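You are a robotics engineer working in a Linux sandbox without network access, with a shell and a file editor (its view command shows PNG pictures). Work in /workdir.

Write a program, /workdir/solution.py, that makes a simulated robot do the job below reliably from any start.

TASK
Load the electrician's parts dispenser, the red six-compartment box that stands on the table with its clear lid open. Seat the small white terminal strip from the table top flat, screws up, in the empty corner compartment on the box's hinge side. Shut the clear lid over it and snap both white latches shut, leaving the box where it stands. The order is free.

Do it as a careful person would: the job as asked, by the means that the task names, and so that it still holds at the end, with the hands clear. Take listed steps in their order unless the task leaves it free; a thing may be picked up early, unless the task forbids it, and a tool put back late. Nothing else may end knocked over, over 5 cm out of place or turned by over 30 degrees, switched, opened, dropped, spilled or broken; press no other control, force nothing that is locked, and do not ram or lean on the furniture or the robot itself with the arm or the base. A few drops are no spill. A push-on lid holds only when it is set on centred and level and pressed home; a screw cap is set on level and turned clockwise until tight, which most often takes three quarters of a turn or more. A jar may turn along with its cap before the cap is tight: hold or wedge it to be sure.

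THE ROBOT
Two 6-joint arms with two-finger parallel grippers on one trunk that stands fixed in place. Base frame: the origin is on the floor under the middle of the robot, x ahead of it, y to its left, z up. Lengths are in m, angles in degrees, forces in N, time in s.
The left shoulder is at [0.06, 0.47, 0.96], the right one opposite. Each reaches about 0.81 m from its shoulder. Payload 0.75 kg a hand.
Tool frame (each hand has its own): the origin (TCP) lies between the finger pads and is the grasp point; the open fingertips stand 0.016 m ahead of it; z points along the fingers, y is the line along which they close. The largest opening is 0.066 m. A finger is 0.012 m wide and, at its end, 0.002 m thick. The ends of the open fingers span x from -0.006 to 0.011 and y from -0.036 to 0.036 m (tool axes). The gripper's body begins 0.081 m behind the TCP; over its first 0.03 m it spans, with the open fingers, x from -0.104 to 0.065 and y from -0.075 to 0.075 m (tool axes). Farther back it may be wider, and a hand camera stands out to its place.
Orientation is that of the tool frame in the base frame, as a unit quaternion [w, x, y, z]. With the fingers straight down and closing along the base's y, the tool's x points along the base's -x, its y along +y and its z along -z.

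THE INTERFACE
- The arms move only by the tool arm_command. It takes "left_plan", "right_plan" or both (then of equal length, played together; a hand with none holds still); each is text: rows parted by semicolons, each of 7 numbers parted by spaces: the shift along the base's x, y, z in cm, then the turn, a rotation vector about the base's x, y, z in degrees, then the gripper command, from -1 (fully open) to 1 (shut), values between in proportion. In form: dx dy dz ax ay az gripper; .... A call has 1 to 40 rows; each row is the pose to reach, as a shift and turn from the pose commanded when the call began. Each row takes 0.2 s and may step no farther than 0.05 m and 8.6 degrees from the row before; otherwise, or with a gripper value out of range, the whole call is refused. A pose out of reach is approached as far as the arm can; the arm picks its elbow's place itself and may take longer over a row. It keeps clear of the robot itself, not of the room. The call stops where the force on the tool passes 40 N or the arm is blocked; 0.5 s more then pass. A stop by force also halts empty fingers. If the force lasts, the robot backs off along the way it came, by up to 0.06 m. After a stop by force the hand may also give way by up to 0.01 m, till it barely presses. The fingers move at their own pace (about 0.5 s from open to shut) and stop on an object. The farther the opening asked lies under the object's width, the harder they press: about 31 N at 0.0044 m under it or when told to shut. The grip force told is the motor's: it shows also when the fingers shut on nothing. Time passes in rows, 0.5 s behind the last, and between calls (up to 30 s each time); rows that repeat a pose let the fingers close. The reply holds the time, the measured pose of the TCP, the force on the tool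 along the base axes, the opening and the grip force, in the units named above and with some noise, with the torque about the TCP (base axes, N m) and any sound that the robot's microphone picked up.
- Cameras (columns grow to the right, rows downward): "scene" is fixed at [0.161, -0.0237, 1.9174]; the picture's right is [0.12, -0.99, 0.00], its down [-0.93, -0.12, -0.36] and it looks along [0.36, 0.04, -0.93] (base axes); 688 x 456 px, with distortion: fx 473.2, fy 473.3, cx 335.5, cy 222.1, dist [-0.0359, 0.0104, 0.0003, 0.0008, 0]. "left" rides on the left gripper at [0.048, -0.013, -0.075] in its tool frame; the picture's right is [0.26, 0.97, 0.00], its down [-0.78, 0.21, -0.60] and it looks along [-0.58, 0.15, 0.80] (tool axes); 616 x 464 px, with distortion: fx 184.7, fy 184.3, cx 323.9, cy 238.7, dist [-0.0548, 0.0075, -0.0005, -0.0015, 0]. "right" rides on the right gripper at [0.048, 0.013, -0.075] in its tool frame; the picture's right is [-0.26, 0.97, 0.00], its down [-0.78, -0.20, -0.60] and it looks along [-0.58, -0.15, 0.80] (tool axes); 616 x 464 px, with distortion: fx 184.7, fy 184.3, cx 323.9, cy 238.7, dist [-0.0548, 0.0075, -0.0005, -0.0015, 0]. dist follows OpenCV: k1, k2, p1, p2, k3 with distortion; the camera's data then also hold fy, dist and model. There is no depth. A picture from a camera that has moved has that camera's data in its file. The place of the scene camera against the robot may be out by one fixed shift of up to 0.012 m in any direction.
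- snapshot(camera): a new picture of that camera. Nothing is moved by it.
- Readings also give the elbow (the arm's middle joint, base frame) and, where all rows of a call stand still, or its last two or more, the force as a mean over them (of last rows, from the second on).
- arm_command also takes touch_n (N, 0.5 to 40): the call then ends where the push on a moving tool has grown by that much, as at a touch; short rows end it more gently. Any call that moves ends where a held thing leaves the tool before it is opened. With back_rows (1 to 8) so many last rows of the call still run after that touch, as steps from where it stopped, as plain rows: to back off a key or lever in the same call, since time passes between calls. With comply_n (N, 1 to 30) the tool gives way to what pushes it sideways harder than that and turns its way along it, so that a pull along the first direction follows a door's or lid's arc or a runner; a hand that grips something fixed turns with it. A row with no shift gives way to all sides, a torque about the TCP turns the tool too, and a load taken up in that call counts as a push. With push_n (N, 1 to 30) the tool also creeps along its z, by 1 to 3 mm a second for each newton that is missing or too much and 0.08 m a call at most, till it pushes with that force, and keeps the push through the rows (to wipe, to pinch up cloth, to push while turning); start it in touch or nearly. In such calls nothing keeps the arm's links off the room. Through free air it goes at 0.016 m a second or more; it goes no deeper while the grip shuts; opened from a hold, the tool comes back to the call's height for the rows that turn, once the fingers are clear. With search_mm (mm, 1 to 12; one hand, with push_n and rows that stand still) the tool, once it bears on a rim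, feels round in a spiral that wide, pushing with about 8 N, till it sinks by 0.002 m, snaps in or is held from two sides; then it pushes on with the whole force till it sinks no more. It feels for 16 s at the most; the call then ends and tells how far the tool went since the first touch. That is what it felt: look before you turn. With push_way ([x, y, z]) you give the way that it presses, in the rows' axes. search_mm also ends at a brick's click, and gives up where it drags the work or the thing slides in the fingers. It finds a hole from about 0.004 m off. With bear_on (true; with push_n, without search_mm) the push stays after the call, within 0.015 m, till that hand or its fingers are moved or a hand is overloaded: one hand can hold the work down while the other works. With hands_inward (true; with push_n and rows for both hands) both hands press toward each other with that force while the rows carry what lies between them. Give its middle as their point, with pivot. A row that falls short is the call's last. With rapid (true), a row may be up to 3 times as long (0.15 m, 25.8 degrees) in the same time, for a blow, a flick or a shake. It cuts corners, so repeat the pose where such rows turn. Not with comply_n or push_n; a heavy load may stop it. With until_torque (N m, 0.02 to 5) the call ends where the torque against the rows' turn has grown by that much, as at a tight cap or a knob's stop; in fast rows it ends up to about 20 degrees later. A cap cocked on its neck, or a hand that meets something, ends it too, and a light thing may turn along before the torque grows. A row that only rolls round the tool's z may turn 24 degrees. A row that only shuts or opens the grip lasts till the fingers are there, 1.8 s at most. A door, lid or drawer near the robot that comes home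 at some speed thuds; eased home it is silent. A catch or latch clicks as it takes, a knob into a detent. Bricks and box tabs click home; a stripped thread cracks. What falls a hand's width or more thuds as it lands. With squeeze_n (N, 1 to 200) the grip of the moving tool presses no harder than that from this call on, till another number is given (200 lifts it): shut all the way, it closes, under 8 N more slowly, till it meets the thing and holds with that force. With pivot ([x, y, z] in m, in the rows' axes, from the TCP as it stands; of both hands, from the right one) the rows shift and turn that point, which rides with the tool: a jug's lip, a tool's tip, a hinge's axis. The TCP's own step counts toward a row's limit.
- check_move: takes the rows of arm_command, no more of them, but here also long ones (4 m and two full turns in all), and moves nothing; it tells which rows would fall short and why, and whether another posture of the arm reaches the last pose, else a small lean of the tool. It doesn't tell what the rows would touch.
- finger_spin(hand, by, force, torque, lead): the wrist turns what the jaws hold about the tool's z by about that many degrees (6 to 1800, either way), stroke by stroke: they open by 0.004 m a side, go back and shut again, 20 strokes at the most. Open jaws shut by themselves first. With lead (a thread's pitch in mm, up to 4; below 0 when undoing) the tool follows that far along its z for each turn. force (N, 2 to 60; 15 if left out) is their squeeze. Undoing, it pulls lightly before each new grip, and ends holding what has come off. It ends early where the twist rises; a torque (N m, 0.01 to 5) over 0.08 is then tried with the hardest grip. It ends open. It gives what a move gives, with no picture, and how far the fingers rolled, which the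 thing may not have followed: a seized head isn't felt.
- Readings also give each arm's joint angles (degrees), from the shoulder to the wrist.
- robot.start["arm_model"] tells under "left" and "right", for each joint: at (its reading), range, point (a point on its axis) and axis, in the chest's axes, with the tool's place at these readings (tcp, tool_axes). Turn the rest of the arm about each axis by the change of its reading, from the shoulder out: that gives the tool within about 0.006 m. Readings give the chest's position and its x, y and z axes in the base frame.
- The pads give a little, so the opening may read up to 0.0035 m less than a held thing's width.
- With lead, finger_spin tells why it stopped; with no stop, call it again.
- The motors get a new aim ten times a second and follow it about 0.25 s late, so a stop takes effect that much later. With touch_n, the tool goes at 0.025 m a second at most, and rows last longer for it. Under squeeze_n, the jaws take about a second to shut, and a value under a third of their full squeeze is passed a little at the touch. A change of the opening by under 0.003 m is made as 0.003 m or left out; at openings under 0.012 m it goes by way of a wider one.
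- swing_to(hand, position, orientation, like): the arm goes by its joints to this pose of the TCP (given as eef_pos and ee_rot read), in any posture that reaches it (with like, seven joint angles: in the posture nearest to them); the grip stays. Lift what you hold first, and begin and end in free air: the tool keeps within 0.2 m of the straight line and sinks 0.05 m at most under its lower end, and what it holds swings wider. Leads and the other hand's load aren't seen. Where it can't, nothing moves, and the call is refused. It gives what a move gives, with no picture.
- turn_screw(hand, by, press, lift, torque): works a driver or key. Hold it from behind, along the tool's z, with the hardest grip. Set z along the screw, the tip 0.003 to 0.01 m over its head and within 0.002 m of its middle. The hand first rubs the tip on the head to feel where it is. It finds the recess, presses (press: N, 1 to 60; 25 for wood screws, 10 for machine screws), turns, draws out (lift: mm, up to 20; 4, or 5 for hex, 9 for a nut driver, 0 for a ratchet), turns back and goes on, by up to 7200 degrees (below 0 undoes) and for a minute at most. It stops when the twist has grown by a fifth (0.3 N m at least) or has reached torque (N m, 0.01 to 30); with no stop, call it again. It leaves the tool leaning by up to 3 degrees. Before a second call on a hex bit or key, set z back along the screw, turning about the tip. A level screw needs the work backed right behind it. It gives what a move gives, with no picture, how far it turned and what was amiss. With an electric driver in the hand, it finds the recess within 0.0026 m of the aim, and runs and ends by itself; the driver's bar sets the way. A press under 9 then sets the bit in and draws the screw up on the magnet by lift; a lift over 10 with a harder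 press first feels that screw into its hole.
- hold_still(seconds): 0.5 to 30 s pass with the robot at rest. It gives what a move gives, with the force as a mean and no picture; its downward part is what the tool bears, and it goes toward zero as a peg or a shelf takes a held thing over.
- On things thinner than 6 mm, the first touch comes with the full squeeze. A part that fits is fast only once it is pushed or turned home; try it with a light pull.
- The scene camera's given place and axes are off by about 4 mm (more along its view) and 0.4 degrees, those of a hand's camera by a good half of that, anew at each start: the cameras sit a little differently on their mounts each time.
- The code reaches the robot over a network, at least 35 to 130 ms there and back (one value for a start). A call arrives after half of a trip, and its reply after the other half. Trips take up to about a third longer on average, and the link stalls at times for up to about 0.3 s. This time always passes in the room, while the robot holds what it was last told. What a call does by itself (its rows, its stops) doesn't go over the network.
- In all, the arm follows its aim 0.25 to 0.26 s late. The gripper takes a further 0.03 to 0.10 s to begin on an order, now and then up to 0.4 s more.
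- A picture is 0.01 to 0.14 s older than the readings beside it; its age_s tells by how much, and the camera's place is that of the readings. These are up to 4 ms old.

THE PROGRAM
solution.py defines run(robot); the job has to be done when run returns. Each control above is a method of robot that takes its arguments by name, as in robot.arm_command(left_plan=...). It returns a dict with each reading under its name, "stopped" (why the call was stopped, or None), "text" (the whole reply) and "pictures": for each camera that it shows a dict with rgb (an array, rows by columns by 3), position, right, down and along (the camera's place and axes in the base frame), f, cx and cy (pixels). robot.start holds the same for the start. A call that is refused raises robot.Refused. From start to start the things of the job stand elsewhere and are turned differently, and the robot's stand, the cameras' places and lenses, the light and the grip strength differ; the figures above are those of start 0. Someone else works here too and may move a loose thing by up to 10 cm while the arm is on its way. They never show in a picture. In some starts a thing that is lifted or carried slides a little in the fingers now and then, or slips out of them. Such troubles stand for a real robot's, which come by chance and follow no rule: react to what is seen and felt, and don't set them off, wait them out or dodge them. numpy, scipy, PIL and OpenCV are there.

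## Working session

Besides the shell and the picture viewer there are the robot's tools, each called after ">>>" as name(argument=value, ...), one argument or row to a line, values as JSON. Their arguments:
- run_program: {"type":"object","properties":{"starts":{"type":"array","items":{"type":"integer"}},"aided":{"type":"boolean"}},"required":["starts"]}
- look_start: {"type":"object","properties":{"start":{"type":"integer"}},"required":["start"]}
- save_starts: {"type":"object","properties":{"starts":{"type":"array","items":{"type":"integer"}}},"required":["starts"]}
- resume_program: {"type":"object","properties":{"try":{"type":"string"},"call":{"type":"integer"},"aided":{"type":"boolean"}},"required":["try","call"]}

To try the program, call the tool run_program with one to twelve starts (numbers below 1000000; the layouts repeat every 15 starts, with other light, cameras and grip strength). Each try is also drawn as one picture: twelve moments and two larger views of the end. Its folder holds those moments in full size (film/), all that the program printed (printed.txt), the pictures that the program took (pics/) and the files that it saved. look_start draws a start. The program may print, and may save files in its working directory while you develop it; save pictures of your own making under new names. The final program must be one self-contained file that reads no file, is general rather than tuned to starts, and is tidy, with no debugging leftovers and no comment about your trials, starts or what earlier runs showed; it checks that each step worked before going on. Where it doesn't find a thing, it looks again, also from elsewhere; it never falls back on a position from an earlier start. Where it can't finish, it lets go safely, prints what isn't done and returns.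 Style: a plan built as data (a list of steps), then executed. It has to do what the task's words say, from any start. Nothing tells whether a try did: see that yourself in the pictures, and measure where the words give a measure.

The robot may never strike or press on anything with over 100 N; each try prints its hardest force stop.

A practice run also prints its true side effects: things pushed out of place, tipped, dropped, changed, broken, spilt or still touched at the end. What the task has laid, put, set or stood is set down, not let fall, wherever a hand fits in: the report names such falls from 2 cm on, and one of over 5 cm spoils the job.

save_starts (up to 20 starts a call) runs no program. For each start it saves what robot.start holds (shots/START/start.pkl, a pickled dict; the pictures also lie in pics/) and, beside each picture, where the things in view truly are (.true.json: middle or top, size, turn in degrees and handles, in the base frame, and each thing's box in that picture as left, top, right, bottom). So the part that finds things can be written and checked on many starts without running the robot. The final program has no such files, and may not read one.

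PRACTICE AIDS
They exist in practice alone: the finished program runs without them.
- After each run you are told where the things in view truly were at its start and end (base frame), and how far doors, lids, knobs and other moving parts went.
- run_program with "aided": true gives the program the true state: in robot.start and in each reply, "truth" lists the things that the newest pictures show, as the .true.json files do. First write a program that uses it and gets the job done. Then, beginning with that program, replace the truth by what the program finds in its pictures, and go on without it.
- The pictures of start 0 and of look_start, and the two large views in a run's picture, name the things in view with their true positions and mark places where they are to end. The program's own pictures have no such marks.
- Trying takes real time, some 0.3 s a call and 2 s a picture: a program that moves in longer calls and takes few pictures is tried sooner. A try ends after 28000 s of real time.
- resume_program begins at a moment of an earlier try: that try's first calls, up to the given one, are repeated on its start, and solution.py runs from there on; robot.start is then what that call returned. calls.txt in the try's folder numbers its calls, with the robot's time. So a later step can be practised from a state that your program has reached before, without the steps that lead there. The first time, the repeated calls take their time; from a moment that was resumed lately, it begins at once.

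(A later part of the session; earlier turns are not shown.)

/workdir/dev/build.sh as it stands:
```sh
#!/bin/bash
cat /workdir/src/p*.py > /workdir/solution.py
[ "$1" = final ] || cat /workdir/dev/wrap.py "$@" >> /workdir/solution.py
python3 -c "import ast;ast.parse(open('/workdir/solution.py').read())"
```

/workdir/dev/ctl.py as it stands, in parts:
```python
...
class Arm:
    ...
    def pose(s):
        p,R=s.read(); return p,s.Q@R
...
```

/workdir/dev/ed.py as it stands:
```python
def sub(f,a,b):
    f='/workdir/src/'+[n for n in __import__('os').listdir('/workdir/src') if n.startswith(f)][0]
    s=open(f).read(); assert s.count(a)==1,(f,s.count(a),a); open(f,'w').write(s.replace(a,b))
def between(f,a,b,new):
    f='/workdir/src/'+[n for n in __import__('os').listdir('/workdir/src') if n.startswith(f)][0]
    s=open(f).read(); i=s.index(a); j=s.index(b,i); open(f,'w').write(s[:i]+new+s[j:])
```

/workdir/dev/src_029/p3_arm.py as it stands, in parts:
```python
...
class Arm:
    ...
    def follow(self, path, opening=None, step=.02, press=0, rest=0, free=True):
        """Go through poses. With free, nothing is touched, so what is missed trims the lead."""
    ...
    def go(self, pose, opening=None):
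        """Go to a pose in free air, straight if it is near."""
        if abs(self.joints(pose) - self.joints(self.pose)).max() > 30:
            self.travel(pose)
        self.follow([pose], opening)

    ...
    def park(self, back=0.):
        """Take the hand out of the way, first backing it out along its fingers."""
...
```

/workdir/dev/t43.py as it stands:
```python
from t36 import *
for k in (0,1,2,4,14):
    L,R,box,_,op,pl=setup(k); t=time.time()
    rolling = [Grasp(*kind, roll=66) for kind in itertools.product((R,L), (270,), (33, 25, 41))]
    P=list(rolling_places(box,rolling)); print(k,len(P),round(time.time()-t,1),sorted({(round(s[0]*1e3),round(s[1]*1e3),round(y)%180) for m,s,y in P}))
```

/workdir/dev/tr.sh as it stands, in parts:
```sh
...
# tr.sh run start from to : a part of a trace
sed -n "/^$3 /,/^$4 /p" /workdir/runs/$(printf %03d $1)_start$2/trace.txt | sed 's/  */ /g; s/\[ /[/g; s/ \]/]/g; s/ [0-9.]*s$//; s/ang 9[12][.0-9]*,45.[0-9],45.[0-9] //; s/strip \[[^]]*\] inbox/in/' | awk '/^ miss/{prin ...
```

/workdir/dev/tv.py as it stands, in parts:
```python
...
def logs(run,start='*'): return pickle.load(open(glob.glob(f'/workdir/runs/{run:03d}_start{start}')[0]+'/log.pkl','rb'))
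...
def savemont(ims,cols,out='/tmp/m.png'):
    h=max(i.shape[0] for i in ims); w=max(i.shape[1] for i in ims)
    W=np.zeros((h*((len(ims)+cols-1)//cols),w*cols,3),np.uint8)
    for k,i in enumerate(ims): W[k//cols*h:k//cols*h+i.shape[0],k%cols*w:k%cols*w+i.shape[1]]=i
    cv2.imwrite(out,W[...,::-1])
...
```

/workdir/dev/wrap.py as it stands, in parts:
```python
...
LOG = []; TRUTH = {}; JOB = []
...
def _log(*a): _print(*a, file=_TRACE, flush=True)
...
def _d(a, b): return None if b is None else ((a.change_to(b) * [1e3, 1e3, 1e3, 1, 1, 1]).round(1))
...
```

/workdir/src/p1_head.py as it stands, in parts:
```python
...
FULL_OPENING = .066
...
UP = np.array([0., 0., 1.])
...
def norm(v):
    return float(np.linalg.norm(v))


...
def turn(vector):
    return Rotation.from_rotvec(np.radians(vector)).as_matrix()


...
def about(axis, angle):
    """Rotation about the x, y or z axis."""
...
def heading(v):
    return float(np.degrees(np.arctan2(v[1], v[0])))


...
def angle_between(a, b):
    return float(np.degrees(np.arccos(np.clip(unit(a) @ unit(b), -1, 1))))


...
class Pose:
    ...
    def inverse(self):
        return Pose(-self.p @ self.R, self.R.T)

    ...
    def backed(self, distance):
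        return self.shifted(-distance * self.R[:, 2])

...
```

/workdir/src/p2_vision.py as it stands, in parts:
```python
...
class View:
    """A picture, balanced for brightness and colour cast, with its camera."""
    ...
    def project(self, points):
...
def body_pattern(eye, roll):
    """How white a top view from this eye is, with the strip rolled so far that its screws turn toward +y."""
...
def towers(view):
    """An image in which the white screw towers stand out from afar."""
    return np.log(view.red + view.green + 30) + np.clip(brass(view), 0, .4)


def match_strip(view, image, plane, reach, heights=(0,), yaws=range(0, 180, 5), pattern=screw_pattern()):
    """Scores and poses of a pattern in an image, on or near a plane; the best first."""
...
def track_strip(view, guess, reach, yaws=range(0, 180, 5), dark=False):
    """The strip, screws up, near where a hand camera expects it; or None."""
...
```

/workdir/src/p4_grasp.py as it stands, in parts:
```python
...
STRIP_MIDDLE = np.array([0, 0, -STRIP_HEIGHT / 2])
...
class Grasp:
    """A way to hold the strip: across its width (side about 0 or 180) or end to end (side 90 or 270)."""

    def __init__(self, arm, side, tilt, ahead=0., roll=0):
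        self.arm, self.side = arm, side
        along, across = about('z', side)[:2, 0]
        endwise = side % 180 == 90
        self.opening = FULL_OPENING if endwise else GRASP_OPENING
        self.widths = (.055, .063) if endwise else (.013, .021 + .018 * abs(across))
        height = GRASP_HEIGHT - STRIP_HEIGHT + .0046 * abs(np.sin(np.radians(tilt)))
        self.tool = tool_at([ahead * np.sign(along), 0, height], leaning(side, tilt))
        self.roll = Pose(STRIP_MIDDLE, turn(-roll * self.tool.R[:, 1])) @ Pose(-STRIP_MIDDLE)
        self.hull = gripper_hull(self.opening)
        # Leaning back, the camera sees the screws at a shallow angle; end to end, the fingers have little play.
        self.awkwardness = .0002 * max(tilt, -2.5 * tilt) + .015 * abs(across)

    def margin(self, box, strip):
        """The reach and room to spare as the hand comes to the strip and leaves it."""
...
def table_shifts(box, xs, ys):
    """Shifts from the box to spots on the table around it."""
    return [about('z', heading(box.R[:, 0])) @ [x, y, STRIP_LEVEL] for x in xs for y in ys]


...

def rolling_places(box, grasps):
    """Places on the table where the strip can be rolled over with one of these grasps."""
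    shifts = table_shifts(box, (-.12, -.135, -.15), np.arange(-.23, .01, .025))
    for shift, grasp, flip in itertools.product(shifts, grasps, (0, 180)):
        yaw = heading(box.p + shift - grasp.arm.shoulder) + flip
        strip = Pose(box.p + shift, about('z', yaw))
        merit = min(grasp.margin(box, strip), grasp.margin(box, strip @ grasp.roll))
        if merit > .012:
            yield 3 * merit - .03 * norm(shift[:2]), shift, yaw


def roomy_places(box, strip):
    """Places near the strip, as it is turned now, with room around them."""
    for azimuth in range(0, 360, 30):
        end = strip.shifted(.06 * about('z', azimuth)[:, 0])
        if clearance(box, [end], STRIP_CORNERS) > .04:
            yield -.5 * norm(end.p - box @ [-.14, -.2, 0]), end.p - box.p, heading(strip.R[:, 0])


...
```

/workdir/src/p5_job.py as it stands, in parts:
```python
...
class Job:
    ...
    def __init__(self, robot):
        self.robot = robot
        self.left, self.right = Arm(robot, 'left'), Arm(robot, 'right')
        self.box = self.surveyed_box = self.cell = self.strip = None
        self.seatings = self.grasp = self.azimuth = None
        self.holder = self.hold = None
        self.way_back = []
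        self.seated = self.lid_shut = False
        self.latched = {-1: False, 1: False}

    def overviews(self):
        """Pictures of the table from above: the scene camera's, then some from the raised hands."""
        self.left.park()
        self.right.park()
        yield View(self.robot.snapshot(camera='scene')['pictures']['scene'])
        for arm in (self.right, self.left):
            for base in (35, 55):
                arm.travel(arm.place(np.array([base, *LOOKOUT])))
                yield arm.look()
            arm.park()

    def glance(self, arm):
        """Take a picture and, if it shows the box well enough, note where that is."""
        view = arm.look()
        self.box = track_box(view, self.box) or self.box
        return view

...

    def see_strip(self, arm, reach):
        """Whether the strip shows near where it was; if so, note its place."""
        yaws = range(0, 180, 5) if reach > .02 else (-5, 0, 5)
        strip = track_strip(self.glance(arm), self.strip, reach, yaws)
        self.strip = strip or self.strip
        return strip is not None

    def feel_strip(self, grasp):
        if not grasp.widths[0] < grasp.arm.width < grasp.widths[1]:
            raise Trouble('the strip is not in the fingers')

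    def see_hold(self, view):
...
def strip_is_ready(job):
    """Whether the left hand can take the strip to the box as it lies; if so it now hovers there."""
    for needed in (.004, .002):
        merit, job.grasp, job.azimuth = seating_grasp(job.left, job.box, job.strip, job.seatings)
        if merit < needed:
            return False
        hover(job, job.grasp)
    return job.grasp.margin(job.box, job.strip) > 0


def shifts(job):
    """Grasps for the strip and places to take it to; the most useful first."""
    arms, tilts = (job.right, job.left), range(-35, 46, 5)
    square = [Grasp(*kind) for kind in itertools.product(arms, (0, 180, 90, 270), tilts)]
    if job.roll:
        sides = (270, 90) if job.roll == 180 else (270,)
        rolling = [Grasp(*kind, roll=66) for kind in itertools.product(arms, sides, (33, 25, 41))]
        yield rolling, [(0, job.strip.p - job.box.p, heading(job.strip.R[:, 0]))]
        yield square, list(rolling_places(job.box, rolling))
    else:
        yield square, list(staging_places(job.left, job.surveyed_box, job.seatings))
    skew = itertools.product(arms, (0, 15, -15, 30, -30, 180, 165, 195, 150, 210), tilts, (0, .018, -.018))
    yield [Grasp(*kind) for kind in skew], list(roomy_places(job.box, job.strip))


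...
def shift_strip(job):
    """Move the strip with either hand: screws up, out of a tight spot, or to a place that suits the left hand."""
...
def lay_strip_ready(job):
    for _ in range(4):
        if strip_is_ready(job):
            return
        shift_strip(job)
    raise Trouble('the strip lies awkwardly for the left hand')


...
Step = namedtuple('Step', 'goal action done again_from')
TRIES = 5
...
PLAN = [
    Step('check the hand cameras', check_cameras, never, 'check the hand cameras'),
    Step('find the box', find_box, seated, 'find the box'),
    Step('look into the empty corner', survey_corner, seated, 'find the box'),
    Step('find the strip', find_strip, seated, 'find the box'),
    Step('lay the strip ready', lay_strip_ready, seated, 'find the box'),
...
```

```bash
cd /workdir/dev; cat > /tmp/e.py <<'EOF'
from ed import *
sub('p4','''    def __init__(self, arm, side, tilt, ahead=0., roll=0):
''','''    def __init__(self, arm, side, tilt, ahead=0., roll=0, swivel=0):
''')
sub('p4','''        self.roll = Pose(STRIP_MIDDLE, turn(-roll * self.tool.R[:, 1])) @ Pose(-STRIP_MIDDLE)
''','''        self.roll = Pose(STRIP_MIDDLE, about('z', swivel) @ turn(-roll * self.tool.R[:, 1])) @ Pose(-STRIP_MIDDLE)
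''')
between('p4','def rolling_places(','def roomy_places(','''def rolling_places(box, grasps):
    """Places on the table where the strip can be rolled over with one of these grasps."""
    shifts = table_shifts(box, (-.11, -.135), (-.13, -.165, -.2, -.225))
    for shift, grasp, offset in itertools.product(shifts, grasps, (0, 25, -25, 180, 155, 205)):
        yaw = heading(box.p + shift - grasp.arm.shoulder) + offset
        strip = Pose(box.p + shift, about('z', yaw))
        merit = min(grasp.margin(box, strip), grasp.margin(box, strip @ grasp.roll))
        if merit > .012:
            yield 3 * merit - .03 * norm(shift[:2]), shift, yaw


''')
sub('p5',"rolling = [Grasp(*kind, roll=66) for kind in itertools.product(arms, sides, (33, 25, 41))]","""rolling = [Grasp(arm, side, 35, roll=70, swivel=swivel)
                   for arm, side, swivel in itertools.product(arms, sides, (0, 50, -50))]""")
EOF
PYTHONPATH=. python3 /tmp/e.py; sed -i 's/rolling = .*/rolling = [Grasp(a,270,35,roll=70,swivel=s) for a in (R,L) for s in (0,50,-50)]/' t43.py
python3 t43.py | tr -d ' '; time python3 t41.py 135
```

```text
0140.2[(-135,-225,18),(-135,-225,68),(-135,-200,20),(-135,-200,70),(-135,-165,23),(-135,-165,73),(-135,-130,25),(-135,-130,75),(-110,-225,17),(-110,-225,67),(-110,-200,19),(-110,-200,69),(-110,-165,21),(-110,-165,71)]
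180.2[(-135,-225,22),(-135,-225,72),(-135,-200,24),(-135,-200,74),(-110,-225,20),(-110,-225,70),(-110,-200,22),(-110,-200,72)]
2350.2[(-135,-225,18),(-135,-225,43),(-135,-225,68),(-135,-200,20),(-135,-200,45),(-135,-200,70),(-135,-165,23),(-135,-165,48),(-135,-165,73),(-135,-130,26),(-135,-130,76),(-110,-225,16),(-110,-225,41),(-110,-225,66),(-110,-200,18),(-110,-200,43),(-110,-200,68),(-110,-165,21),(-110,-165,46),(-110,-165,71)]
4260.3[(-135,-225,22),(-135,-225,47),(-135,-225,72),(-135,-200,24),(-135,-200,49),(-135,-200,74),(-135,-165,27),(-135,-165,77),(-135,-130,29),(-135,-130,79),(-110,-225,20),(-110,-225,45),(-110,-225,70),(-110,-200,22),(-110,-200,72),(-110,-165,25),(-110,-165,75)]
1480.3[(-135,-225,29),(-135,-225,79),(-135,-225,101),(-135,-200,30),(-135,-200,80),(-110,-225,27),(-110,-225,77),(-110,-225,103)]
Counter({'ok90_2': 74, 'many': 33, 'ok90_1': 14, 'ok180_3': 10, 'ok180_2': 4})
('many',(7,90,[-139,-200],-46,107),[('l',15,15,'-',-46,16,1.6),('l',15,15,'-',-46,16,1.1),('l',15,15,'-',-46,16,1.5),('l',15,15,'-',-46,16,1.1)])
('many',(1,180,[-17,-246],-118,116),[('r',180,25,'-',-106,16,0.8),('r',90,35,'R',-156,16,0.0),('r',180,15,'-',74,16,0.6),('r',270,35,'R',24,16,0.0)])
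('many',(2,180,[-151,-146],136,78),[('r',0,0,'-',-159,16,1.7),('r',270,35,'R',-109,16,0.0),('r',0,0,'-',-159,16,1.2),('r',270,35,'R',-109,16,0.0)])
('many',(3,180,[-100,-146],-33,44),[('r',270,5,'-',21,16,1.6),('r',90,35,'R',71,16,0.0),('r',0,0,'-',-159,16,1.3),('r',270,35,'R',-109,16,0.0)])
('many',(4,180,[-63,-163],-76,32),[('r',180,25,'-',-105,16,1.2),('r',90,35,'R',-155,16,0.0),('r',0,5,'-',-133,16,1.0),('r',270,35,'R',-133,16,0.0)])
('many',(5,180,[-119,-168],-23,73),[('r',0,15,'-',25,16,1.5),('r',90,35,'R',75,16,0.0),('r',180,5,'-',47,16,1.0),('r',270,35,'R',47,16,0.0)])
('many',(7,180,[-53,-128],25,7),[('r',30,45,'-',25,16,1.2),('r',0,25,'-',24,16,0.8),('r',90,35,'R',74,16,0.0),('r',0,15,'-',-156,16,0.7)])
('many',(9,180,[-90,-152],49,24),[('r',180,5,'-',71,16,1.2),('r',270,35,'R',21,16,0.0),('r',180,0,'-',-159,16,1.3),('r',270,35,'R',-109,16,0.0)])
('many',(11,180,[-88,-140],122,24),[('r',270,25,'-',75,16,1.2),('r',270,35,'R',25,16,0.0),('r',0,5,'-',-133,16,1.0),('r',270,35,'R',-133,16,0.0)])
('many',(12,180,[-41,-172],-51,43),[('r',270,35,'-',24,16,0.8),('r',90,35,'R',74,16,0.0),('r',0,15,'-',-156,16,0.7),('r',270,35,'R',-106,16,0.0)])
('many',(14,180,[-158,-208],146,128),[('l',0,10,'-',80,16,1.2),('r',270,35,'R',30,16,0.0),('r',180,15,'-',80,16,0.8),('r',270,35,'R',30,16,0.0)])
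('many',(12,90,[-57,-166],-57,36),[('r',150,45,'-',-57,16,1.0),('l',-15,20,'-',-57,16,1.3),('r',0,25,'-',-156,16,0.6),('r',270,35,'R',-106,16,0.0)])
('many',(1,180,[-50,-244],111,113),[('r',270,20,'-',72,16,1.0),('r',270,35,'R',22,16,0.0),('r',180,10,'-',72,16,0.8),('r',270,35,'R',22,16,0.0)])
('many',(2,180,[-39,-150],88,19),[('r',0,15,'-',71,16,1.3),('r',270,35,'R',21,16,0.0),('r',180,0,'-',-159,16,1.2),('r',270,35,'R',-109,16,0.0)])
('many',(4,180,[-14,-246],-28,124),[('r',0,20,'-',25,16,1.4),('r',90,35,'R',75,16,0.0),('r',180,5,'-',47,16,1.1),('r',270,35,'R',47,16,0.0)])
('many',(7,180,[-4,-178],-22,59),[('r',90,45,'-',24,16,0.7),('r',90,35,'R',74,16,0.0),('r',0,15,'-',-156,16,0.7),('r',270,35,'R',-106,16,0.0)])
('many',(9,180,[-21,-215],-95,84),[('r',180,10,'-',-109,16,1.6),('r',90,35,'R',-159,16,0.0),('r',0,0,'-',-159,16,1.2),('r',270,35,'R',-109,16,0.0)])
('many',(11,180,[-69,-225],-138,98),[('r',0,5,'-',-153,16,1.4),('r',270,35,'R',-103,16,0.0),('r',180,5,'-',47,16,1.1),('r',270,35,'R',47,16,0.0)])
('many',(12,180,[-93,-174],68,46),[('r',0,25,'-',74,16,0.9),('r',270,35,'R',24,16,0.0),('r',180,15,'-',74,16,0.7),('r',270,35,'R',24,16,0.0)])
('many',(14,180,[-148,-161],-19,75),[('l',180,10,'-',-100,16,1.2),('r',90,35,'R',-150,16,0.0),('r',180,15,'-',80,16,0.9),('r',270,35,'R',30,16,0.0)])
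('many',(0,180,[-26,-249],90,119),[('r',0,25,'-',71,16,1.1),('r',270,35,'R',21,16,0.0),('r',180,15,'-',71,16,0.8),('r',270,35,'R',21,16,0.0)])
('many',(1,180,[-66,-200],-63,70),[('r',90,20,'-',-108,16,1.0),('r',90,35,'R',-158,16,0.0),('r',180,10,'-',72,16,0.7),('r',270,35,'R',22,16,0.0)])
('many',(2,180,[-31,-225],136,98),[('r',180,20,'-',-159,16,1.5),('r',270,35,'R',-109,16,0.0),('r',0,0,'-',-159,16,1.2),('r',270,35,'R',-109,16,0.0)])
('many',(4,180,[-45,-129],-22,9),[('r',90,20,'-',25,16,1.2),('r',90,35,'R',75,16,0.0),('r',180,5,'-',47,16,1.0),('r',270,35,'R',47,16,0.0)])
('many',(5,180,[-27,-161],140,35),[('r',90,20,'-',-155,16,1.4),('r',270,35,'R',-105,16,0.0),('r',180,5,'-',47,16,1.1),('r',270,35,'R',47,16,0.0)])
('many',(6,180,[-4,-235],37,110),[('r',180,15,'-',75,16,1.0),('r',270,35,'R',25,16,0.0),('r',0,5,'-',-133,16,1.0),('r',270,35,'R',-133,16,0.0)])
('many',(7,180,[-169,-218],108,129),[('r',0,10,'-',72,16,1.1),('r',270,35,'R',22,16,0.0),('r',180,10,'-',72,16,0.7),('r',270,35,'R',22,16,0.0)])
('many',(8,180,[-61,-166],156,47),[('r',270,15,'-',-155,16,1.4),('r',270,35,'R',-105,16,0.0),('r',180,5,'-',47,16,1.1),('r',270,35,'R',47,16,0.0)])
('many',(9,180,[-111,-213],-37,104),[('r',0,0,'-',-159,16,1.9),('r',270,35,'R',-109,16,0.0),('r',0,0,'-',-159,16,1.2),('r',270,35,'R',-109,16,0.0)])
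('many',(11,180,[-64,-140],-168,25),[('r',270,25,'-',-155,16,1.4),('r',270,35,'R',-105,16,0.0),('r',180,5,'-',47,16,1.2),('r',270,35,'R',47,16,0.0)])
('many',(12,180,[-154,-99],-92,46),[('r',180,30,'-',-106,16,1.0),('r',90,35,'R',-156,16,0.0),('r',180,15,'-',74,16,0.7),('r',270,35,'R',24,16,0.0)])
('many',(13,180,[-4,-158],130,29),[('r',90,35,'-',-155,16,1.2),('r',270,35,'R',-105,16,0.0),('r',180,5,'-',47,16,1.1),('r',270,35,'R',47,16,0.0)])
('many',(14,180,[-6,-159],-164,42),[('l',0,35,'-',101,16,1.1),('l',270,35,'R',151,16,0.0),('l',0,10,'-',80,16,0.8),('r',270,35,'R',30,16,0.0)])
('ok90_2',(0,90,[-65,-206],15,90),[('r',180,15,'-',71,16,0.7),('r',270,35,'R',21,16,0.0)])
('ok90_2',(1,90,[-9,-198],152,76),[('r',270,35,'-',-156,16,0.5),('r',270,35,'R',-106,16,0.0)])
('ok90_2',(2,90,[-133,-200],-67,93),[('r',0,0,'-',-159,16,1.3),('r',270,35,'R',-109,16,0.0)])
('ok90_2',(3,90,[-165,-213],-72,122),[('r',0,0,'-',-159,16,1.3),('r',270,35,'R',-109,16,0.0)])
real	1m31.925s
user	3m0.351s
sys	0m0.452s
```

```bash
cd /workdir/dev; cat > /tmp/e.py <<'EOF'
from ed import *
sub('p5',"""        self.seatings = self.grasp = self.azimuth = None
""","""        self.roll = 0  # how the strip lies: screws up, 90 with the screws toward its y, or 180
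        self.seatings = self.grasp = self.azimuth = None
""")
between('p5','    def see_strip(self, arm, reach):','    def feel_strip(','''    def see_strip(self, arm, reach):
        """Whether the strip shows near where it was; if so, note its place and how it lies."""
        view, yaws = self.glance(arm), range(0, 180, 5) if reach > .02 else (-5, 0, 5)
        strip, roll = track_strip(view, self.strip, reach, yaws), 0
        if strip is None or angle_between(strip.R[:, 2], UP) > 25:
            strip, roll = track_fallen_strip(view, self.strip, reach, yaws)
        if strip:
            self.strip, self.roll = strip, roll
        return strip is not None

''')
sub('p5',"if merit < needed:","if job.roll or merit < needed:")
sub('p5',"return job.grasp.margin(job.box, job.strip) > 0","return not job.roll and job.grasp.margin(job.box, job.strip) > 0")
sub('p5',"""    for _ in range(4):
        if strip_is_ready(job):""","""    for _ in range(8):
        if strip_is_ready(job):""")
EOF
PYTHONPATH=. python3 /tmp/e.py; cat > tip.py <<'EOF'

# ======== harness: roll the strip all the way round, with its state known from the moves
STATE = {'roll': 0}
def known_fallen(view, guess, reach, yaws):
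    image, heights, roll = np.log(view.blue + 25), np.arange(-.024, .025, .008), STATE['roll']
    if not roll: return None, 0
    strip = match_strip(view, towers(view), guess, reach, heights, yaws)[0][1]
    if strip.R[:, 0] @ guess.R[:, 0] < 0: strip = strip @ Pose(R=about('z', 180))
    for share in (.7, .25, .1):
        pattern = body_pattern(strip.inverse() @ view.camera.p, roll)
        score, strip = match_strip(view, image, strip, .035 * share, share * heights, share * np.arange(-10, 11, 5), pattern)[0]
    _log('      known', roll, round(score, 2), _d(guess, strip)); LOG[-1][1]['state'] = roll, guess.p, guess.R
    return strip, roll
track_fallen_strip = known_fallen
def photos(job):
    rng = np.random.default_rng(int(job.strip.p[0] * 1e5)); n = 0
    for arm in (job.right, job.left):
        G = [Grasp(arm, side, tilt) for side in (0, 180, 90, 270) for tilt in range(-35, 46, 10)]
        G = [g for g in G if g.margin(job.box, job.strip) > .006]
        (job.right if arm is job.left else job.left).park()
        for i in sorted(rng.permutation(len(G))[:4]):
            for back in (.1, .04):
                arm.go((job.strip @ G[i].tool).backed(back), FULL_OPENING if back > .05 else G[i].opening); job.see_strip(arm, .05)
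            arm.follow([arm.pose.backed(.06)])
_set_down = set_down
def set_down(job, pose):
    before = job.strip; _set_down(job, pose); z = (job.holder or LAST['grasp'].arm) and LAST['grasp'].roll.R[2, 2]
    if z < .9:
        side, roll = LAST['grasp'].side, STATE['roll']
        if roll == 0: STATE['roll'], flip = 90, side == 270
        elif roll == 180: STATE['roll'], flip = 90, side == 90
        else: STATE['roll'], flip = (180 if STATE.get('wrong') else 0), False
        if flip: job.strip = job.strip @ Pose(R=about('z', 180))
        STATE['rolled'] = True
LAST = {}; _take = take
def take(job, grasp): LAST['grasp'] = grasp; _take(job, grasp)
_shifts = shifts
def shifts(job):
    roll, strip = job.roll, job.strip
    if STATE.get('tipping') and not roll: job.roll = 180
    if STATE.get('wrong'):
        arms = (job.right, job.left); square = [Grasp(*kind) for kind in itertools.product(arms, (0, 180, 90, 270), range(-35, 46, 5))]
        rolling = [Grasp(arm, 90, 35, roll=70, swivel=s) for arm in arms for s in (0, 50, -50)]
        out = [(rolling, [(0, job.strip.p - job.box.p, heading(job.strip.R[:, 0]))]), (square, list(rolling_places(job.box, rolling)))]
    else: out = list(_shifts(job))
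    job.roll = roll
    return out
def tip(job):
    for wrong in (False, True):
        STATE.update(tipping=not wrong, wrong=wrong, rolled=False)
        while not STATE['rolled']: shift_strip(job)
        STATE.update(tipping=False, wrong=False)
        list(itertools.islice(job.overviews(), 1)); LOG[-1][1]['state'] = STATE['roll'], job.strip.p, job.strip.R
        photos(job)
    while job.roll: shift_strip(job)
PLAN[4:] = [Step('tip', tip, never, 'tip'), PLAN[-1]]; TRIES = 1
EOF
./build.sh tip.py
```

```text
(no output)
```

>>> run_program(
  starts=[130,132],
  aided=true,
)

```text
start 130: the program ran to its end; ended at 84 s after 52 calls; force stops 0; side effects: none; picture: runs/030_start130/film.png
truly, at the start (base frame, m): terminal strip middle [0.602, -0.081, 0.887], turned -162.0 degrees; empty corner of the wiring compartment box top [0.566, 0.009, 0.888], turned -90.0 degrees; wiring compartment box lid middle [0.62, 0.074, 0.995], turned to 91.9 degrees (shut 0.0, open 92.0); wiring compartment box left latch middle [0.448, 0.135, 0.928], turned to 45.5 degrees (shut 0.0, open 80.0); wiring compartment box right latch middle [0.449, 0.011, 0.928], turned to 45.3 degrees (shut 0.0, open 80.0); pipe bender lever middle [0.532, 0.542, 0.945], turned to 0.0 degrees (shut 0.0, open 100.0); voltage pen switch middle [0.448, 0.272, 0.903], slid to 0.0 (shut 0.0, open 0.01); last length of the pipe in the bender middle [0.58, 0.524, 0.92], turned to 0.0 degrees (shut 0.0, open 30.0); voltage pen middle [0.46, 0.231, 0.889], turned -74.0 degrees; fourth length of the pipe in the bender middle [0.58, 0.608, 0.92], turned to 0.0 degrees (shut 0.0, open 23.0); pipe bender roller middle [0.556, 0.66, 0.92], turned to 0.0 degrees (shut 0.0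, open 360.0); third length of the pipe in the bender middle [0.58, 0.631, 0.92], turned to 0.0 degrees (shut 0.0, open 23.0); second length of the pipe in the bender middle [0.58, 0.655, 0.92], turned to 0.0 degrees (shut 0.0, open 23.0); first length of the pipe in the bender middle [0.58, 0.678, 0.92], turned to 0.0 degrees (shut 0.0, open 12.0)
truly, at the end (base frame, m): terminal strip middle [0.525, -0.12, 0.887], turned -162.0 degrees; empty corner of the wiring compartment box top [0.566, 0.009, 0.888], turned -90.0 degrees; wiring compartment box lid middle [0.62, 0.074, 0.995], turned to 91.9 degrees (shut 0.0, open 92.0); wiring compartment box left latch middle [0.448, 0.135, 0.928], turned to 45.5 degrees (shut 0.0, open 80.0); wiring compartment box right latch middle [0.449, 0.011, 0.928], turned to 45.3 degrees (shut 0.0, open 80.0); pipe bender lever middle [0.532, 0.542, 0.945], turned to 0.0 degrees (shut 0.0, open 100.0); voltage pen switch middle [0.448, 0.272, 0.903], slid to 0.0 (shut 0.0, open 0.01); last length of the pipe in the bender middle [0.58, 0.524, 0.92], turned to 0.0 degrees (shut 0.0, open 30.0); voltage pen middle [0.46, 0.231, 0.889], turned -74.0 degrees; fourth length of the pipe in the bender middle [0.58, 0.608, 0.92], turned to 0.0 degrees (shut 0.0, open 23.0); pipe bender roller middle [0.556, 0.66, 0.92], turned to 0.0 degrees (shut 0.0, open 360.0); third length of the pipe in the bender middle [0.58, 0.631, 0.92], turned to 0.0 degrees (shut 0.0, open 23.0); second length of the pipe in the bender middle [0.58, 0.655, 0.92], turned to 0.0 degrees (shut 0.0, open 23.0); first length of the pipe in the bender middle [0.58, 0.678, 0.92], turned to 0.0 degrees (shut 0.0, open 12.0)
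truly, parts that move: wiring compartment box lid turns from 0 (shut) to 92 (open) degrees: 91.9 at the start, 91.9 to 91.9 on the way, 91.9 at the end; wiring compartment box left latch turns from 0 (shut) to 80 (open) degrees: 45.5 at the start, 45.5 to 45.5 on the way, 45.5 at the end; wiring compartment box right latch turns from 0 (shut) to 80 (open) degrees: 45.3 at the start, 45.3 to 45.3 on the way, 45.3 at the end; pipe bender lever turns from 0 (shut) to 100 (open) degrees: 0 at the start, 0 to 0 on the way, 0 at the end; voltage pen switch slides from 0 (shut) to 10 (open) mm: 0 at the start, 0 to 0 on the way, 0 at the end; last length of the pipe in the bender turns from 0 (shut) to 30 (open) degrees: 0 at the start, 0 to 0 on the way, 0 at the end; fourth length of the pipe in the bender turns from 0 (shut) to 23 (open) degrees: 0 at the start, 0 to 0 on the way, 0 at the end; pipe bender roller turns from 0 (shut) to 360 (open) degrees: 0 at the start, 0 to 0 on the way, 0 at the end
Could not tip: the strip has moved.
Not done: tip, take the hands away.

start 132: the program ran to its end; ended at 303 s after 170 calls; force stops 0; side effects: none; picture: runs/030_start132/film.png
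truly, at the start (base frame, m): terminal strip middle [0.425, 0.014, 0.887], turned 173.0 degrees; empty corner of the wiring compartment box top [0.616, 0.109, 0.888], turned -90.0 degrees; wiring compartment box lid middle [0.67, 0.174, 0.995], turned to 91.9 degrees (shut 0.0, open 92.0); wiring compartment box left latch middle [0.498, 0.235, 0.928], turned to 45.5 degrees (shut 0.0, open 80.0); wiring compartment box right latch middle [0.499, 0.111, 0.928], turned to 45.3 degrees (shut 0.0, open 80.0); voltage pen switch middle [0.498, 0.372, 0.903], slid to 0.0 (shut 0.0, open 0.01); cartridge fuse middle [0.548, 0.176, 0.899], turned -87.0 degrees; voltage pen middle [0.51, 0.331, 0.889], turned -74.0 degrees; wire connector middle [0.553, 0.105, 0.9], turned -97.0 degrees; wiring compartment box middle [0.583, 0.174, 0.908], turned -90.0 degrees
truly, at the end (base frame, m): terminal strip middle [0.452, -0.025, 0.889], turned -105.0 degrees; empty corner of the wiring compartment box top [0.616, 0.109, 0.888], turned -90.0 degrees; wiring compartment box lid middle [0.67, 0.174, 0.995], turned to 91.9 degrees (shut 0.0, open 92.0); wiring compartment box left latch middle [0.498, 0.235, 0.928], turned to 45.5 degrees (shut 0.0, open 80.0); wiring compartment box right latch middle [0.499, 0.111, 0.928], turned to 45.3 degrees (shut 0.0, open 80.0); voltage pen switch middle [0.498, 0.372, 0.903], slid to 0.0 (shut 0.0, open 0.01); cartridge fuse middle [0.548, 0.176, 0.899], turned -87.0 degrees; voltage pen middle [0.51, 0.331, 0.889], turned -74.0 degrees; wire connector middle [0.553, 0.105, 0.9], turned -97.0 degrees; wiring compartment box middle [0.583, 0.174, 0.908], turned -90.0 degrees
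truly, parts that move: wiring compartment box lid turns from 0 (shut) to 92 (open) degrees: 91.9 at the start, 91.9 to 91.9 on the way, 91.9 at the end; wiring compartment box left latch turns from 0 (shut) to 80 (open) degrees: 45.5 at the start, 45.5 to 45.5 on the way, 45.5 at the end; wiring compartment box right latch turns from 0 (shut) to 80 (open) degrees: 45.3 at the start, 45.3 to 45.3 on the way, 45.3 at the end; voltage pen switch slides from 0 (shut) to 10 (open) mm: 0 at the start, 0 to 0 on the way, 0 at the end; cross-line laser switch slides from 0 (shut) to 24 (open) mm: 0 at the start, 0 to 0 on the way, 0 at the end; socket parts drawer slides from 0 (shut) to 372 (open) mm: 0 at the start, 0 to 0 on the way, 0 at the end
Could not tip: the strip has moved.
Not done: tip, take the hands away.
```

```bash
cd /workdir/dev; grep -v "miss\|track_box\|swing" ../runs/030_start132/trace.txt | sed 's/  */ /g; s/| box.*strip \[/[/; s/np.int64//; s/ [0-9.]*s$//; s/tip>shift_strip>//' | grep -v "track_strip None" | sed -n '8,200p' | cut -c1-170 | awk 'NR<=32 || NR>70'
```

```text
 staging_move None
 staging_move None
 staging_move None
 staging_move ('right',180,30,([0.0101,-0.,0.004]),([0.455,-0.0287,0.8929]),-157)
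18 shift_strip>hover>go>follow r 28.0 [0.3619 0.0205 0.9828] w 0.066 0.0 Fz -5.4 
 track_strip (([0.4,4.5,0.5,1.9,0.2,0.2]),(12),'inbox',([-157.3,-159.2,-57.]))
 staging_move None
 staging_move None
 staging_move ('right',180,30,([0.0101,-0.,0.004]),([0.4742,-0.0311,0.8934]),-158)
20 shift_strip>hover>go>follow r 31.7 [0.3629 0.0219 0.9809] w 0.066 0.2 Fz 5.0 
 track_strip (([-0.,0.1,0.2,-0.6,0.2,0.]),(12),'inbox',([-157.6,-159.2,-56.7]))
22 shift_strip>take>take>follow r 35.6 [0.3875 0.0193 0.9401] w 0.0399 0.0 Fz 6.4 
 track_strip (([-0.,-0.3,0.8,1.1,0.5,-0.1]),(12),'inbox',([-158.7,-159.1,-55.7]))
24 shift_strip>take>take>follow r 37.2 [0.4013 0.016 0.9209] w 0.0399 0.2 Fz 5.7 
 track_strip (([0.4,-0.1,0.3,-0.9,-0.2,-0.1]),(12),'inbox',([-158.9,-160.4,-56.3]))
26 shift_strip>take>take>follow r 39.0 [0.4125 0.0148 0.8995] w 0.0399 0.0 Fz -0.6 
 track_strip (([0.3,-0.2,0.2,0.5,0.1,-0.]),(12),'inbox',([-157.8,-160.1,-57.3]))
28 shift_strip>take>take>grip r 41.3 [0.4136 0.0162 0.8992] w 0.0168 32.6 Fz 0.4 [0.426 0.015 0.888] inbox [-155. -158. -57.] y173.0 t0
29 follow r 43.8 [ 0.4653 -0.0359 0.9147] w 0.0168 32.7 Fz -1.4 [ 0.476 -0.031 0.903] inbox [-107. -204. -37.] y-156.0 t1
30 set_down>set_down>lower>follow r 44.6 [ 0.4648 -0.036 0.9082] w 0.0168 33.3 Fz 5.8 [ 0.475 -0.031 0.896] inbox [-107. -204. -44.] y-156.0 t1
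31 set_down>set_down>lower>follow r 45.4 [ 0.4648 -0.0354 0.9035] w 0.0168 33.1 Fz 5.4 [ 0.475 -0.03 0.891] inbox [-107. -203. -49.] y-155.0 t1
32 set_down>set_down>lower>follow r 46.1 [ 0.4648 -0.0355 0.9014] w 0.0168 33.1 Fz 4.2 [ 0.475 -0.03 0.889] inbox [-106. -203. -51.] y-155.0 t1
33 set_down>set_down>lower>follow r 46.9 [ 0.4657 -0.0345 0.8996] w 0.0168 32.8 Fz 7.7 [ 0.476 -0.029 0.888] inbox [-105. -202. -52.] y-155.0 t0
34 set_down>set_down>lower>follow r 47.7 [ 0.4667 -0.0341 0.8993] w 0.0168 33.6 Fz 12.3 [ 0.477 -0.029 0.888] inbox [-104. -202. -52.] y-155.0 t0
35 set_down>set_down>lower>follow r 48.5 [ 0.4671 -0.0337 0.8992] w 0.0168 32.9 Fz 14.5 [ 0.478 -0.028 0.887] inbox [-103. -201. -53.] y-155.0 t0
36 set_down>set_down>release>follow r 49.2 [ 0.4672 -0.0336 0.8992] w 0.0168 32.7 Fz 13.3 
37 set_down>set_down>release>grip r 50.8 [ 0.4678 -0.0367 0.8962] w 0.0382 0.2 Fz 9.1 
38 set_down>set_down>withdraw>follow r 54.2 [ 0.4215 -0.0586 0.9842] w 0.0388 0.1 Fz 0.1 
 track_strip (([-1.2,2.5,0.9,1.3,1.2,0.2]),(12),'inbox',([-106.1,-203.1,-49.1]))
 staging_move None
 staging_move ('right',270,35,([0.,0.0111,0.0034]),([0.4685,-0.0267,0.8912]),-108)
43 shift_strip>hover>go>follow r 65.0 [ 0.5019 -0.0919 0.9827] w 0.0658 0.1 Fz 0.4 
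76 follow r 110.8 [ 0.4438 -0.0236 0.9187] w 0.0588 33.7 Fz 0.6 [ 0.45 -0.025 0.904] inbox [-133. -198. -39.] y-104.0 t70
77 set_down>set_down>lower>follow r 111.5 [ 0.445 -0.024 0.9192] w 0.0588 33.5 Fz -0.3 [ 0.452 -0.026 0.904] inbox [-131. -199. -38.] y-105.0 t70
78 set_down>set_down>lower>follow r 112.7 [ 0.4449 -0.0263 0.9091] w 0.0588 32.7 Fz 2.7 [ 0.452 -0.028 0.894] inbox [-130. -201. -48.] y-105.0 t70
79 set_down>set_down>lower>follow r 113.5 [ 0.4464 -0.0244 0.9084] w 0.0588 33.6 Fz 9.1 [ 0.453 -0.027 0.893] inbox [-129. -200. -49.] y-105.0 t71
80 set_down>set_down>lower>follow r 114.3 [ 0.4468 -0.0242 0.9082] w 0.0588 33.2 Fz 12.4 [ 0.454 -0.026 0.893] inbox [-128. -199. -49.] y-105.0 t71
81 set_down>set_down>lower>follow r 115.0 [ 0.4474 -0.024 0.9079] w 0.0588 32.7 Fz 15.3 
82 set_down>set_down>release>follow r 115.8 [ 0.4475 -0.0239 0.9079] w 0.0588 33.0 Fz 15.3 
83 set_down>set_down>release>grip r 117.4 [ 0.4457 -0.0241 0.901 ] w 0.0656 0.1 Fz 12.3 [ 0.452 -0.025 0.889] inbox [-129. -198. -53.] y-105.0 t90
84 set_down>set_down>withdraw>follow r 121.0 [ 0.3907 -0.0027 0.984 ] w 0.066 0.0 Fz -8.1 
 track_strip (([-6.8,1.9,-4.5,-4.7,-4.1,-6.4]),(9),'inbox',([-143.4,-196.2,-63.2]))
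93 tip>photos>go>follow r 134.1 [ 0.4219 -0.0695 0.9913] w 0.066 0.1 Fz -2.3 
 known 90 0.68 [10.4 -2. 2.4 0. 0. 5.8]
95 tip>photos>go>follow r 139.5 [ 0.4434 -0.0499 0.9347] w 0.0399 0.1 Fz -1.7 
 known 90 0.69 [ 0. 0. -1.2 0. 0. 0.5]
97 tip>photos>follow r 144.9 [ 0.432 -0.0745 0.9887] w 0.0399 0.1 Fz -1.0 
101 tip>photos>go>follow r 151.4 [ 0.4245 -0.1035 0.966 ] w 0.066 0.1 Fz 7.0 
 known 90 0.59 [2.4 2.4 3.2 0. 0. 0.5]
103 tip>photos>go>follow r 156.9 [ 0.4401 -0.0617 0.9277] w 0.0399 0.0 Fz 1.5 
 known 90 0.61 [-0.5 -1.4 -0.8 0. 0. -0.7]
105 tip>photos>follow r 162.3 [ 0.4279 -0.1016 0.9718] w 0.0399 0.1 Fz -2.2 
109 tip>photos>go>follow r 170.1 [ 0.4444 -0.0496 0.9958] w 0.066 0.2 Fz 1.9 
 known 90 0.58 [-2.8 0.9 5.6 0. 0. 0. ]
111 tip>photos>go>follow r 175.7 [ 0.4448 -0.0361 0.9422] w 0.0399 0.0 Fz 6.4 
 known 90 0.54 [ 1.9 1. -3.6 0. 0. -1.2]
113 tip>photos>follow r 181.5 [ 0.4408 -0.0496 1.0033] w 0.0399 0.0 Fz -8.0 
117 tip>photos>go>follow r 188.0 [0.3881 0.0017 0.9849] w 0.066 0.0 Fz -5.7 
 known 90 0.62 [-4.3 -3.2 -3.2 0. 0. 0.8]
119 tip>photos>go>follow r 194.0 [ 0.4164 -0.0148 0.9268] w 0.066 0.1 Fz 4.9 
 known 90 0.61 [ 2.8 -1. -2. 0. 0. 0. ]
121 tip>photos>follow r 200.0 [ 0.3838 -0.0022 0.9717] w 0.066 0.0 Fz -7.4 
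128 tip>photos>go>follow l 210.1 [ 0.4054 -0.0127 0.9893] w 0.066 0.0 Fz -4.0 
 known 90 0.56 [2.5 4. 2.8 0. 0. 6.3]
130 tip>photos>go>follow l 215.9 [ 0.4325 -0.018 0.9383] w 0.066 0.1 Fz -2.9 
 known 90 0.53 [-0. -0. 1.6 0. 0. 0.5]
132 tip>photos>follow l 221.9 [ 0.4082 -0.0139 0.9925] w 0.066 0.1 Fz -6.0 
136 tip>photos>go>follow l 229.3 [ 0.4033 -0.0123 0.9951] w 0.066 0.1 Fz 5.4 
 known 90 0.72 [-2.6 2.1 0.8 0. 0. -0.5]
138 tip>photos>go>follow l 235.1 [ 0.4259 -0.0136 0.9346] w 0.066 0.1 Fz 5.8 
 known 90 0.69 [ 1.5 -0.3 -0.8 0. 0. -0.5]
140 tip>photos>follow l 240.9 [ 0.4017 -0.0078 0.9896] w 0.066 0.0 Fz -7.8 
141 tip>photos>go>follow l 242.1 [ 0.385 -0.0042 0.9765] w 0.066 0.0 Fz 1.8 
 known 90 0.67 [ 0.3 1.5 -2. 0. 0. 0.5]
143 tip>photos>go>follow l 247.7 [ 0.4197 -0.0135 0.9342] w 0.066 0.1 Fz -0.3 
 known 90 0.66 [ 1.1 -1.8 -0.8 0. 0. 0. ]
145 tip>photos>follow l 253.5 [ 0.3854 -0.0017 0.9826] w 0.066 0.0 Fz 0.0 
146 tip>photos>go>follow l 254.7 [ 0.3717 -0.0015 0.9667] w 0.066 0.1 Fz -0.3 
 known 90 0.64 [ 1.8 1.1 -2.8 0. 0. -0.5]
148 tip>photos>go>follow l 260.3 [ 0.4147 -0.0113 0.9223] w 0.066 0.0 Fz 0.9 
 known 90 0.58 [-1.5 0.3 5.2 0. 0. 0.8]
150 tip>photos>follow l 265.9 [0.3734 0.0001 0.9641] w 0.066 0.0 Fz -1.1 
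 staging_move None
 staging_move None
 staging_move None
 staging_move ('right',180,15,([-0.0018,-0.,0.0063]),([0.4549,-0.0188,0.8959]),24)
157 shift_strip>hover>go>follow r 277.8 [ 0.4486 -0.0456 1.0021] w 0.066 0.0 Fz -0.1 
 known 90 0.6 [-2.4 -2.4 0.8 0. 0. -7.3]
 staging_move None
 staging_move None
 staging_move ('right',180,15,([-0.0018,-0.,0.0063]),([0.4507,-0.0253,0.8967]),24)
159 shift_strip>hover>go>follow r 283.6 [ 0.442 -0.0487 0.9979] w 0.066 0.1 Fz 6.2 
 known 90 0.6 [0. 0. 0.8 0. 0. 0.7]
161 shift_strip>take>take>follow r 289.6 [ 0.4451 -0.0356 0.9517] w 0.0399 0.1 Fz 6.0 
 known 90 0.55 [-0.5 -1.4 1.6 0. 0. -0.5]
163 shift_strip>take>take>follow r 292.1 [ 0.4475 -0.0306 0.9286] w 0.0399 0.1 Fz 5.9 
 known 90 0.48 [0. 0. 0. 0. 0. 0.]
165 shift_strip>take>take>follow r 294.6 [ 0.4516 -0.0262 0.9044] w 0.0399 0.0 Fz 6.2 
 known 90 0.59 [-4.1 53. 4. 0. 0. 8.3]
>>>> Could not tip: the strip has moved.
167 clear_hands>park>withdraw>follow r 298.6 [ 0.4456 -0.0423 0.9719] w 0.0399 0.0 Fz -7.1 
>>>> Not done: tip, take the hands away.
```

```bash
cd /workdir/dev; cat > t44.py <<'EOF'
from tv import *
ims=[]
for a in sys.argv[1:]:
  r,s=map(int,a.split(':')); T=None; L=logs(r,s)
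  for k,(t,d) in enumerate(L):
    for x in d.get('truth') or []:
        if x['name']=='terminal strip': T=x
    if not d.get('pictures') or T['tilt']<45 or 'see_strip' not in t and 'scene' not in d['pictures']: continue
    c=list(d['pictures'])[0]; v=View(d['pictures'][c]); p=v.project(np.array(T['centre'])); r=int(v.focal[0]*.055/norm(v.camera.p-T['centre']))
    im=cv2.getRectSubPix(np.clip(v.rgb,0,255).astype(np.uint8),(2*r,2*r),(float(p[0]),float(p[1])))
    im=cv2.resize(im,(200,200),interpolation=cv2.INTER_CUBIC); cv2.putText(im,f"{d['n']} {c[0]} t{T['tilt']}",(3,14),0,.45,(0,0,255),1); ims.append(im)
savemont(ims,7)
EOF
python3 t44.py 30:132
```

```text
(no output)
```

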